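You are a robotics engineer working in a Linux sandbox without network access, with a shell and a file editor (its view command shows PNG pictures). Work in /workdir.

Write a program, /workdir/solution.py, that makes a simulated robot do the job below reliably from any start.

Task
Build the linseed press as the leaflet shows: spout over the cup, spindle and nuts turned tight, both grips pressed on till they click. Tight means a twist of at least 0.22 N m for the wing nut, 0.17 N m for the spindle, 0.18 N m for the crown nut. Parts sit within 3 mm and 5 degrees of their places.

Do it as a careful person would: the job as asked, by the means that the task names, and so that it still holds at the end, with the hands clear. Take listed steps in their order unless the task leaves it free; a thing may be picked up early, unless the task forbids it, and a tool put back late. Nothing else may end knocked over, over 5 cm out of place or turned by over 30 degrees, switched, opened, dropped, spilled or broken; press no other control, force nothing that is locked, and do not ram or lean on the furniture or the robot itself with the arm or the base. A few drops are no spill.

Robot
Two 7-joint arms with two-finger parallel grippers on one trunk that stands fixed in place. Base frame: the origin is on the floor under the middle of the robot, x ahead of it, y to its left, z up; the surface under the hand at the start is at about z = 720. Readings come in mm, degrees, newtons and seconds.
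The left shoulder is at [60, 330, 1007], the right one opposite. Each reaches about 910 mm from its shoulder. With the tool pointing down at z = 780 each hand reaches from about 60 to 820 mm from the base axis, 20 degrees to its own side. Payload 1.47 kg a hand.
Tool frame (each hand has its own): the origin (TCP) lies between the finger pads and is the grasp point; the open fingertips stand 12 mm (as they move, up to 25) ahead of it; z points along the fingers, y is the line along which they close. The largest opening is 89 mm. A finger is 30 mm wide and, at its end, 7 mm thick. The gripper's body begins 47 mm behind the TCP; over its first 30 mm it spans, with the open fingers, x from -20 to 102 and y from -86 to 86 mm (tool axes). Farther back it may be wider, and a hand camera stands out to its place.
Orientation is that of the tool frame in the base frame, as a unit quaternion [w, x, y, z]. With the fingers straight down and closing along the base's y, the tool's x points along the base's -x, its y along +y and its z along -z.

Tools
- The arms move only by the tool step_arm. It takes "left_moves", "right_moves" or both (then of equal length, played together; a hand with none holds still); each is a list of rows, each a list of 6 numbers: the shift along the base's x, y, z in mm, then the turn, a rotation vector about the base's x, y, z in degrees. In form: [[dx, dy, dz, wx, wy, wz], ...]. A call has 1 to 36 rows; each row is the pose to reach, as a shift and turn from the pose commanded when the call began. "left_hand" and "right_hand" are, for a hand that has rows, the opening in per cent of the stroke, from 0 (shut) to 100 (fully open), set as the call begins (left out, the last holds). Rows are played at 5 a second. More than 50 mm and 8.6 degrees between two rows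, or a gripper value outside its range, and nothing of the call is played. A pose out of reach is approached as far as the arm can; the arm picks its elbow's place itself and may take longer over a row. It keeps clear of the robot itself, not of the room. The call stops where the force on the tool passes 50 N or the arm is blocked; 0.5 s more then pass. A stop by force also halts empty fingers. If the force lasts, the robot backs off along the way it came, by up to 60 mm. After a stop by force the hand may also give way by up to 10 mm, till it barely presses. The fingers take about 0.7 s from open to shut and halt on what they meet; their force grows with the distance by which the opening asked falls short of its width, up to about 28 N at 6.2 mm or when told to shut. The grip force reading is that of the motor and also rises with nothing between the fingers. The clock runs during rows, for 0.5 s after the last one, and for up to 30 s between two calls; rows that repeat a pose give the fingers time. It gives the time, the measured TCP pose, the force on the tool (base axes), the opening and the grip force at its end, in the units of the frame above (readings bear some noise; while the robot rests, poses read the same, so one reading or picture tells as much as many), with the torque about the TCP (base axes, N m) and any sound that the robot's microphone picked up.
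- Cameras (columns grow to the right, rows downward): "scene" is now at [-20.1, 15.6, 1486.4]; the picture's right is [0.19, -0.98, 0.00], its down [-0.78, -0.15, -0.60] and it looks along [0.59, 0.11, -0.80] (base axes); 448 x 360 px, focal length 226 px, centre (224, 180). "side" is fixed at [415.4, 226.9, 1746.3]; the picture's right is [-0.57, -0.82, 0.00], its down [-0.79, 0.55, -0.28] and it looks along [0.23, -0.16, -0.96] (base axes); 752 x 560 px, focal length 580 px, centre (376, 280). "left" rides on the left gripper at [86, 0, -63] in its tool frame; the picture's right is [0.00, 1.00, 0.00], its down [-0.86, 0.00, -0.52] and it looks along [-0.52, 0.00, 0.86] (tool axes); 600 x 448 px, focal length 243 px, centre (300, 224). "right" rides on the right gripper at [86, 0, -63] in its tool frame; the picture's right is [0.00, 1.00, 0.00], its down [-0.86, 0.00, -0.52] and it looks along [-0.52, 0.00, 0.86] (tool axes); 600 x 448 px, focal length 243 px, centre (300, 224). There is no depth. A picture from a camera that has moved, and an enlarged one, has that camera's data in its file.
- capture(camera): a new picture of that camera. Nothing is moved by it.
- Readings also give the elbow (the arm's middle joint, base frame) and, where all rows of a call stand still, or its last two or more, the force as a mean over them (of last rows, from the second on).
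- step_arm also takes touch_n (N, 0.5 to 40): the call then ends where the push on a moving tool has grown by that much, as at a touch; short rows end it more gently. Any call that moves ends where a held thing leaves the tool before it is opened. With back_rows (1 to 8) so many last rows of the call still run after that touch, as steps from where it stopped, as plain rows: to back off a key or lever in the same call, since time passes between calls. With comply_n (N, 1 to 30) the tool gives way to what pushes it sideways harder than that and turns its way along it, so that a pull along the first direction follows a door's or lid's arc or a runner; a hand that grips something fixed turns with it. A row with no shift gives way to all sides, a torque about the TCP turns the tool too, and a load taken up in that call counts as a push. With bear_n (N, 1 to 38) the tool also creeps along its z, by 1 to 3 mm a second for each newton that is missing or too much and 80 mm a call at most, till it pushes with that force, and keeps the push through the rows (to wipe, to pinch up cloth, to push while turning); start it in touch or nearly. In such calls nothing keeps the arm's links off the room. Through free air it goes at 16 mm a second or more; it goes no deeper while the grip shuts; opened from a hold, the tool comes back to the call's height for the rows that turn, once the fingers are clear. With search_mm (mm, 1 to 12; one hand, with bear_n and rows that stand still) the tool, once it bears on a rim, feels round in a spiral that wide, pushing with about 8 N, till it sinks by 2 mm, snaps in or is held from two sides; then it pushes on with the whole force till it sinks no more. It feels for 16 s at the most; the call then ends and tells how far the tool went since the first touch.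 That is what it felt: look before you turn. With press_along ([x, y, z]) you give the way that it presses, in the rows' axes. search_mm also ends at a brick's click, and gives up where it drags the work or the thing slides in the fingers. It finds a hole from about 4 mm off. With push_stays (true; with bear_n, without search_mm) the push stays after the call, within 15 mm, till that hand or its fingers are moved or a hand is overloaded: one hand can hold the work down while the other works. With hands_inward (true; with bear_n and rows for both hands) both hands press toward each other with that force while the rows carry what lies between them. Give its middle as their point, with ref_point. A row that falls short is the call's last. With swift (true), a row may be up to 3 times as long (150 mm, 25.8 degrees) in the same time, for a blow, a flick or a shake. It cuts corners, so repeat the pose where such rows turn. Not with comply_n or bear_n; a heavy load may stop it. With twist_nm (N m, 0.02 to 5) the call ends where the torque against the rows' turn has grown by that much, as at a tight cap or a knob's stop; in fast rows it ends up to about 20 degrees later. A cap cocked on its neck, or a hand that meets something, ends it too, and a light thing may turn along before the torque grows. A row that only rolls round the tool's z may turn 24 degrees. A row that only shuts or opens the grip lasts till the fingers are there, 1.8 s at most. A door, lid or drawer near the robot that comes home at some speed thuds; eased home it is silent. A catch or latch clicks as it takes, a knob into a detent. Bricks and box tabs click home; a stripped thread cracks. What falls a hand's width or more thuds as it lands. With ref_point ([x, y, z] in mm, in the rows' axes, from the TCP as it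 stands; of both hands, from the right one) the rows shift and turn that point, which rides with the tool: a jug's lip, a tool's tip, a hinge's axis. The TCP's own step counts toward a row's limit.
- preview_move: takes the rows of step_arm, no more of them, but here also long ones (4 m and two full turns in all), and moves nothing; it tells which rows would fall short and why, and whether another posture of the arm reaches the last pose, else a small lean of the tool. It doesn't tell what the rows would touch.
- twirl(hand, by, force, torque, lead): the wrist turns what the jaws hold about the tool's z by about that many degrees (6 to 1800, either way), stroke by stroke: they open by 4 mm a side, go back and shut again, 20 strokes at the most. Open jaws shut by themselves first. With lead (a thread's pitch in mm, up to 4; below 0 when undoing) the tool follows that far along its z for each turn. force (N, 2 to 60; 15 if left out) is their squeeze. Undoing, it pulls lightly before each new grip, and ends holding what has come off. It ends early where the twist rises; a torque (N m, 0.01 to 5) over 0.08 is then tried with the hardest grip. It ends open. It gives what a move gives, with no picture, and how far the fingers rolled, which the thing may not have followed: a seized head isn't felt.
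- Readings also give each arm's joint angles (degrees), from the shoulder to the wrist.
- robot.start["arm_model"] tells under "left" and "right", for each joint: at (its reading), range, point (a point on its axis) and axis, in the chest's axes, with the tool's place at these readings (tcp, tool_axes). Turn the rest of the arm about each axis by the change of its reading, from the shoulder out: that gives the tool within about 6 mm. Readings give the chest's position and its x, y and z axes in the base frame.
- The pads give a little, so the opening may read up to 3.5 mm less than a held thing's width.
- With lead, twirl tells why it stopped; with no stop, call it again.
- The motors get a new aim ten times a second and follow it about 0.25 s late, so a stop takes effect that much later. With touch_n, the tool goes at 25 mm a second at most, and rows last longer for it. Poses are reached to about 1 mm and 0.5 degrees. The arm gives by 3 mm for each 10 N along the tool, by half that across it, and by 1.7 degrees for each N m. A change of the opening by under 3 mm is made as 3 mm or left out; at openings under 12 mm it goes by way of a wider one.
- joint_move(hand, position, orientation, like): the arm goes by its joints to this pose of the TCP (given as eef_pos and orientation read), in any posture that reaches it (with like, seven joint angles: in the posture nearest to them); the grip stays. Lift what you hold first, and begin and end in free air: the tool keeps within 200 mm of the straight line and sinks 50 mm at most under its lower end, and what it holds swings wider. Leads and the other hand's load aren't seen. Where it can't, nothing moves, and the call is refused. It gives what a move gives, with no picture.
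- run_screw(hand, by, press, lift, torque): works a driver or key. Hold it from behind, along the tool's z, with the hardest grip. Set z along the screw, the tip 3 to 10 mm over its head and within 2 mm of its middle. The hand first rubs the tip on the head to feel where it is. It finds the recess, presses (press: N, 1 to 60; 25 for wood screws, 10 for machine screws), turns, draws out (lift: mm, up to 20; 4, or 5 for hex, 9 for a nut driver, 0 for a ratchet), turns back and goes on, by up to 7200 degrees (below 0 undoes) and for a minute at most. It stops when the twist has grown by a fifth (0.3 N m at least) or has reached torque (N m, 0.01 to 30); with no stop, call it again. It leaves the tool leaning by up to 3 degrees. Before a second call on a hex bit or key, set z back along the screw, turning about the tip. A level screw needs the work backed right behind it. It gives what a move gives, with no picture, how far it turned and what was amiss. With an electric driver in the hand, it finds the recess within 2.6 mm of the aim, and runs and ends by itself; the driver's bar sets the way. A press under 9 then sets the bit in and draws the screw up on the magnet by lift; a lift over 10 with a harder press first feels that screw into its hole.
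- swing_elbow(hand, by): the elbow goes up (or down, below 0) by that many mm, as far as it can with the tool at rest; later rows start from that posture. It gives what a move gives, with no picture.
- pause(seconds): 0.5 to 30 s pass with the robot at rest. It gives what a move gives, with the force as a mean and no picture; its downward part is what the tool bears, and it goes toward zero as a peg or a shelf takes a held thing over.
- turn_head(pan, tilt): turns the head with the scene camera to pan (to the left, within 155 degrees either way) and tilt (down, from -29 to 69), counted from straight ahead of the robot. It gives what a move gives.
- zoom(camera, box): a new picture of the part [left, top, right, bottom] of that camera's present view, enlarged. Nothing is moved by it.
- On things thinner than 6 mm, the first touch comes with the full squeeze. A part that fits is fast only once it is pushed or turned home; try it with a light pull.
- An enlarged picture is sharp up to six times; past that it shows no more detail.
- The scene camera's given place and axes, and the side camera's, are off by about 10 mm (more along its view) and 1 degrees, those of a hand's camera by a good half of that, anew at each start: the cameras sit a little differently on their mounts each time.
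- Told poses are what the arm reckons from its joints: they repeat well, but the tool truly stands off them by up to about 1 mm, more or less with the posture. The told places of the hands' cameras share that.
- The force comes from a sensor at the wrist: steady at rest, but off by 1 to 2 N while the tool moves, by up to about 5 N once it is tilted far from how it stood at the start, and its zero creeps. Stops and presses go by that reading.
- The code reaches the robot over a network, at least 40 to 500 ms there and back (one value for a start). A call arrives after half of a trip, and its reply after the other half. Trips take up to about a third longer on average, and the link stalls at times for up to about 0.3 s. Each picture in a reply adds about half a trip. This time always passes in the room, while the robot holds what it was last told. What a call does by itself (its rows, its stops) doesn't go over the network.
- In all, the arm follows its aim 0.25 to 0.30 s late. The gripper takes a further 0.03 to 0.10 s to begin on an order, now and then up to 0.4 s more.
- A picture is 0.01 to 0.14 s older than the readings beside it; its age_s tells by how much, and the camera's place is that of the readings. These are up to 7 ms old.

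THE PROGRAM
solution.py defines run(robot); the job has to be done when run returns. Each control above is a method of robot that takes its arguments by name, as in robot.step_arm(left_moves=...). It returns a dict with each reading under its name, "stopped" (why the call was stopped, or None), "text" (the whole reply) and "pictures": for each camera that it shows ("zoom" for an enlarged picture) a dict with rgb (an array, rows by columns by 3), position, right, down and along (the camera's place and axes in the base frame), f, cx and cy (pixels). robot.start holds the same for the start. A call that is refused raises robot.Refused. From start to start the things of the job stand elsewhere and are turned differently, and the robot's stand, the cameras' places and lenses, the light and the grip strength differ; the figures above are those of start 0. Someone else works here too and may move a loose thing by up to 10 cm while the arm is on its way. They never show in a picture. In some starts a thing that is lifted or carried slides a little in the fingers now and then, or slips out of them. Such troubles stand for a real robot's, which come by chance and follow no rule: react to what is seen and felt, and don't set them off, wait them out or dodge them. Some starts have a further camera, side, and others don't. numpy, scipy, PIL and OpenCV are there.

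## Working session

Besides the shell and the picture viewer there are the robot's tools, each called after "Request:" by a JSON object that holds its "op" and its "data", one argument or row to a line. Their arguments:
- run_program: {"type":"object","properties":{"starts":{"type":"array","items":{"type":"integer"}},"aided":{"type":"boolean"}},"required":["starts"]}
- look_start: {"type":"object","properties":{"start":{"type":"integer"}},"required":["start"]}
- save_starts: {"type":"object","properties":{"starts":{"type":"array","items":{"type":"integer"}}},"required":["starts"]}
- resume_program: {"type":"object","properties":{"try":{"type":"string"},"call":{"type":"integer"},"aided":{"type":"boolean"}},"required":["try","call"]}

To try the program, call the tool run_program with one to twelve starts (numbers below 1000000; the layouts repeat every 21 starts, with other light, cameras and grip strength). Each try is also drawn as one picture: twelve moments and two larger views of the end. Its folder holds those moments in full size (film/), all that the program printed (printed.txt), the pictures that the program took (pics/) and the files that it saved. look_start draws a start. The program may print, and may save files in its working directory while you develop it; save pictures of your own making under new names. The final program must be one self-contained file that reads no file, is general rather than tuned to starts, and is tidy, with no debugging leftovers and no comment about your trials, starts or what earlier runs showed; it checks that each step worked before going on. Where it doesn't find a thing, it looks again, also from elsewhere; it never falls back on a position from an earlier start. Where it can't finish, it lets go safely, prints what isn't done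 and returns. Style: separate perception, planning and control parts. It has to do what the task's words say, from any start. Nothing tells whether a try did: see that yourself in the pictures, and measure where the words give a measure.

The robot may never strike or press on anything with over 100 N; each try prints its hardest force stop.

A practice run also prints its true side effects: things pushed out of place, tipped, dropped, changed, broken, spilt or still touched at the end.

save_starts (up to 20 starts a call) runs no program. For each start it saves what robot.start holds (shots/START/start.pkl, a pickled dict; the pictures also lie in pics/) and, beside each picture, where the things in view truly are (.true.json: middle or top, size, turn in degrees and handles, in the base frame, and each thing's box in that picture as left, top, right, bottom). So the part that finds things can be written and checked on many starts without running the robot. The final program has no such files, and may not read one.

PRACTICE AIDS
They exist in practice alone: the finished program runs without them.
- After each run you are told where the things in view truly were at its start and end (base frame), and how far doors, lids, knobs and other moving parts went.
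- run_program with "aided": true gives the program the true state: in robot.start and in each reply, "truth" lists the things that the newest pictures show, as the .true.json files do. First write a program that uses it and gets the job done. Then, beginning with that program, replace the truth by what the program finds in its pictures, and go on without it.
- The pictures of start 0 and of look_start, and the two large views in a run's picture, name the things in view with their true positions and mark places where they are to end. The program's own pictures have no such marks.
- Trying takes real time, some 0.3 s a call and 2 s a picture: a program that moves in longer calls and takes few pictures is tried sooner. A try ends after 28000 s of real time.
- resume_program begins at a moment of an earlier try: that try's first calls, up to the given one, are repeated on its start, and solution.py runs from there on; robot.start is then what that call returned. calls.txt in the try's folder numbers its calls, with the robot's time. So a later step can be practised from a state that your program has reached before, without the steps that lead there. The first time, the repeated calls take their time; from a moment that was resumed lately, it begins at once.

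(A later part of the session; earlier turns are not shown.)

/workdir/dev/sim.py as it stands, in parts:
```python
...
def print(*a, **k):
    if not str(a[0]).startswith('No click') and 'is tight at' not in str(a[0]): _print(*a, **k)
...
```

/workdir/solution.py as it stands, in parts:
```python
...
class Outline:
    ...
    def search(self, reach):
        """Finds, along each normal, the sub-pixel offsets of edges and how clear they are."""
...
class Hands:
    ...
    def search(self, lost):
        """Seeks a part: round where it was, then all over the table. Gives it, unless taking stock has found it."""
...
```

View /tmp/m.png

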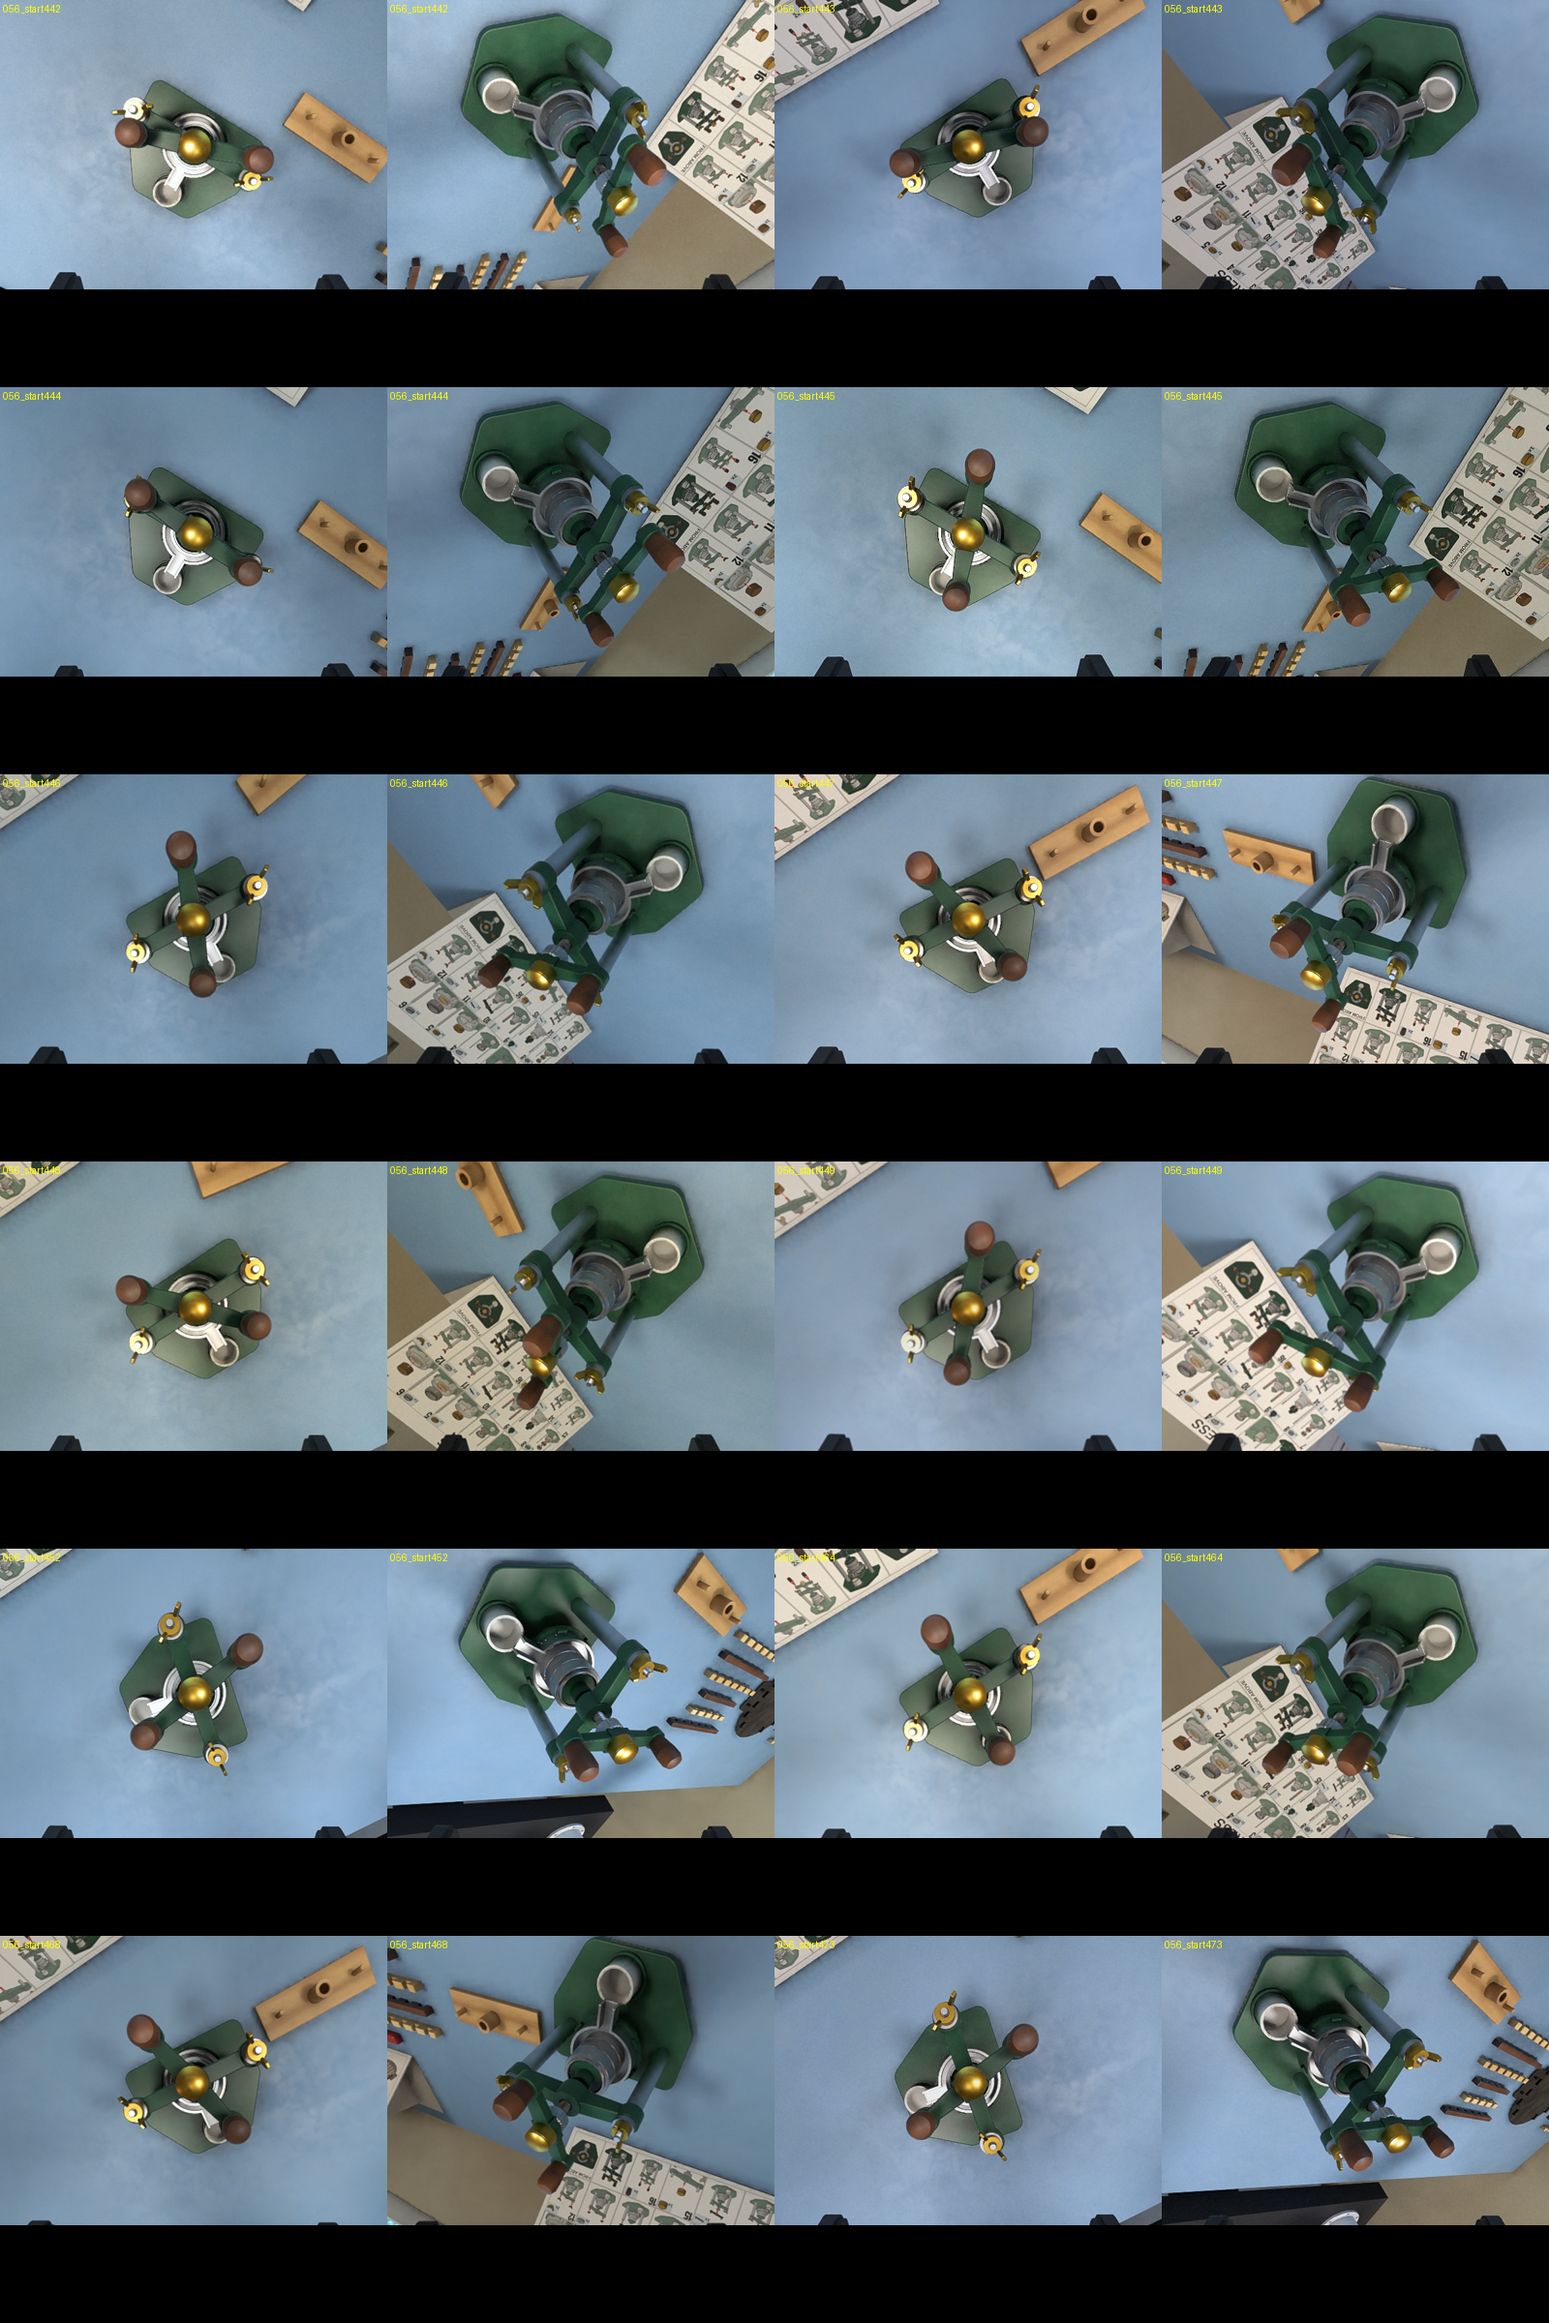

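```bash
cd /workdir && for d in runs/055_* runs/056_*; do echo "== $d: $(tail -n 1 $d/printed.txt)"; grep -i -E "slip|again|not |drop|fell|left" $d/printed.txt | cut -c1-170; done
```

```text
== runs/055_start432: The press is built.
== runs/055_start433: The press is built.
Trying again: the pan slipped out of the fingers.
Trying again: the plate slipped out of the fingers.
Trying again: the puck slipped out of the fingers.
Trying again: the spindle slipped out of the fingers.
== runs/055_start434: The press is built.
== runs/055_start435: The press is built.
Trying again: the puck slipped out of the fingers.
Trying again: the piston slipped out of the fingers.
Trying again: the grip slipped out of the fingers.
== runs/055_start436: The press is built.
== runs/055_start437: The press is built.
== runs/055_start438: The press is built.
Trying again: the cup is not properly between the fingers.
Trying again: the puck slipped out of the fingers.
Trying again: the ring slipped out of the fingers.
== runs/055_start439: The press is built.
Trying again: joint_move was refused: it found no way there; nothing moved.
== runs/055_start440: The press is built.
Trying again: the wing nut slipped out of the fingers.
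Trying again: the place for the bar is not clearly seen.
== runs/055_start441: The press is built.
Trying again: the wing nut slipped out of the fingers.
== runs/055_start450: The press is built.
Trying again: the ring slipped out of the fingers.
== runs/055_start451: The press is built.
Trying again: the pan slipped out of the fingers.
Trying again: the puck slipped out of the fingers.
== runs/056_start442: The press is built.
Trying again: the puck has slid in the fingers.
== runs/056_start443: The press is built.
== runs/056_start444: The press is built.
== runs/056_start445: The press is built.
== runs/056_start446: The press is built.
Trying again: the piston slipped out of the fingers.
Trying again: the wing nut slipped out of the fingers.
Trying again: the wing nut slipped out of the fingers.
== runs/056_start447: The press is built.
Trying again: the wing nut slipped out of the fingers.
== runs/056_start448: The press is built.
Trying again: the spindle is not where it was.
== runs/056_start449: The press is built.
Trying again: the crosshead is not where it was.
Trying again: the crosshead slipped out of the fingers.
Trying again: the place for the bar is not clearly seen.
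== runs/056_start452: The press is built.
== runs/056_start464: The press is built.
Trying again: the cup is not where it was.
Trying again: the place for the bar is not clearly seen.
== runs/056_start468: The press is built.
== runs/056_start473: The press is built.
Trying again: the ring slipped out of the fingers.
Trying again: the piston slipped out of the fingers.
```

```bash
cd /workdir && cat runs/056_start442/printed.txt; ls runs/056_start442; cat runs/055_*/printed.txt runs/056_*/printed.txt | grep -i -E "N m|click" | sed -E 's/[0-9]+\.[0-9]+/X/g' | sort | uniq -c; python3 - <<'E'
import glob,re,collections
d=collections.defaultdict(list)
for f in glob.glob('/workdir/runs/05[56]_*/printed.txt'):
    for l in open(f):
        m=re.search(r'(\d+\.\d+) N m',l)
        if m: d[re.sub(r'\d+\.\d+','X',l.strip())].append(float(m.group(1)))
for k,v in d.items(): print(k,len(v),min(v),max(v))
E
python3 -m py_compile solution.py && echo compiles
```

```text
Trying again: the puck has slid in the fingers.
The wing nut is tight at 0.47 N m.
The wing nut is tight at 0.43 N m.
The spindle is tight at 0.33 N m.
The crown nut is tight at 0.35 N m.
The press is built.
calls.txt
film
film.png
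pics
printed.txt
solution.py
     24 The crown nut is tight at X N m.
     24 The spindle is tight at X N m.
     48 The wing nut is tight at X N m.
The wing nut is tight at X N m. 48 0.42 0.57
The spindle is tight at X N m. 24 0.31 0.43
The crown nut is tight at X N m. 24 0.26 0.36
compiles
```

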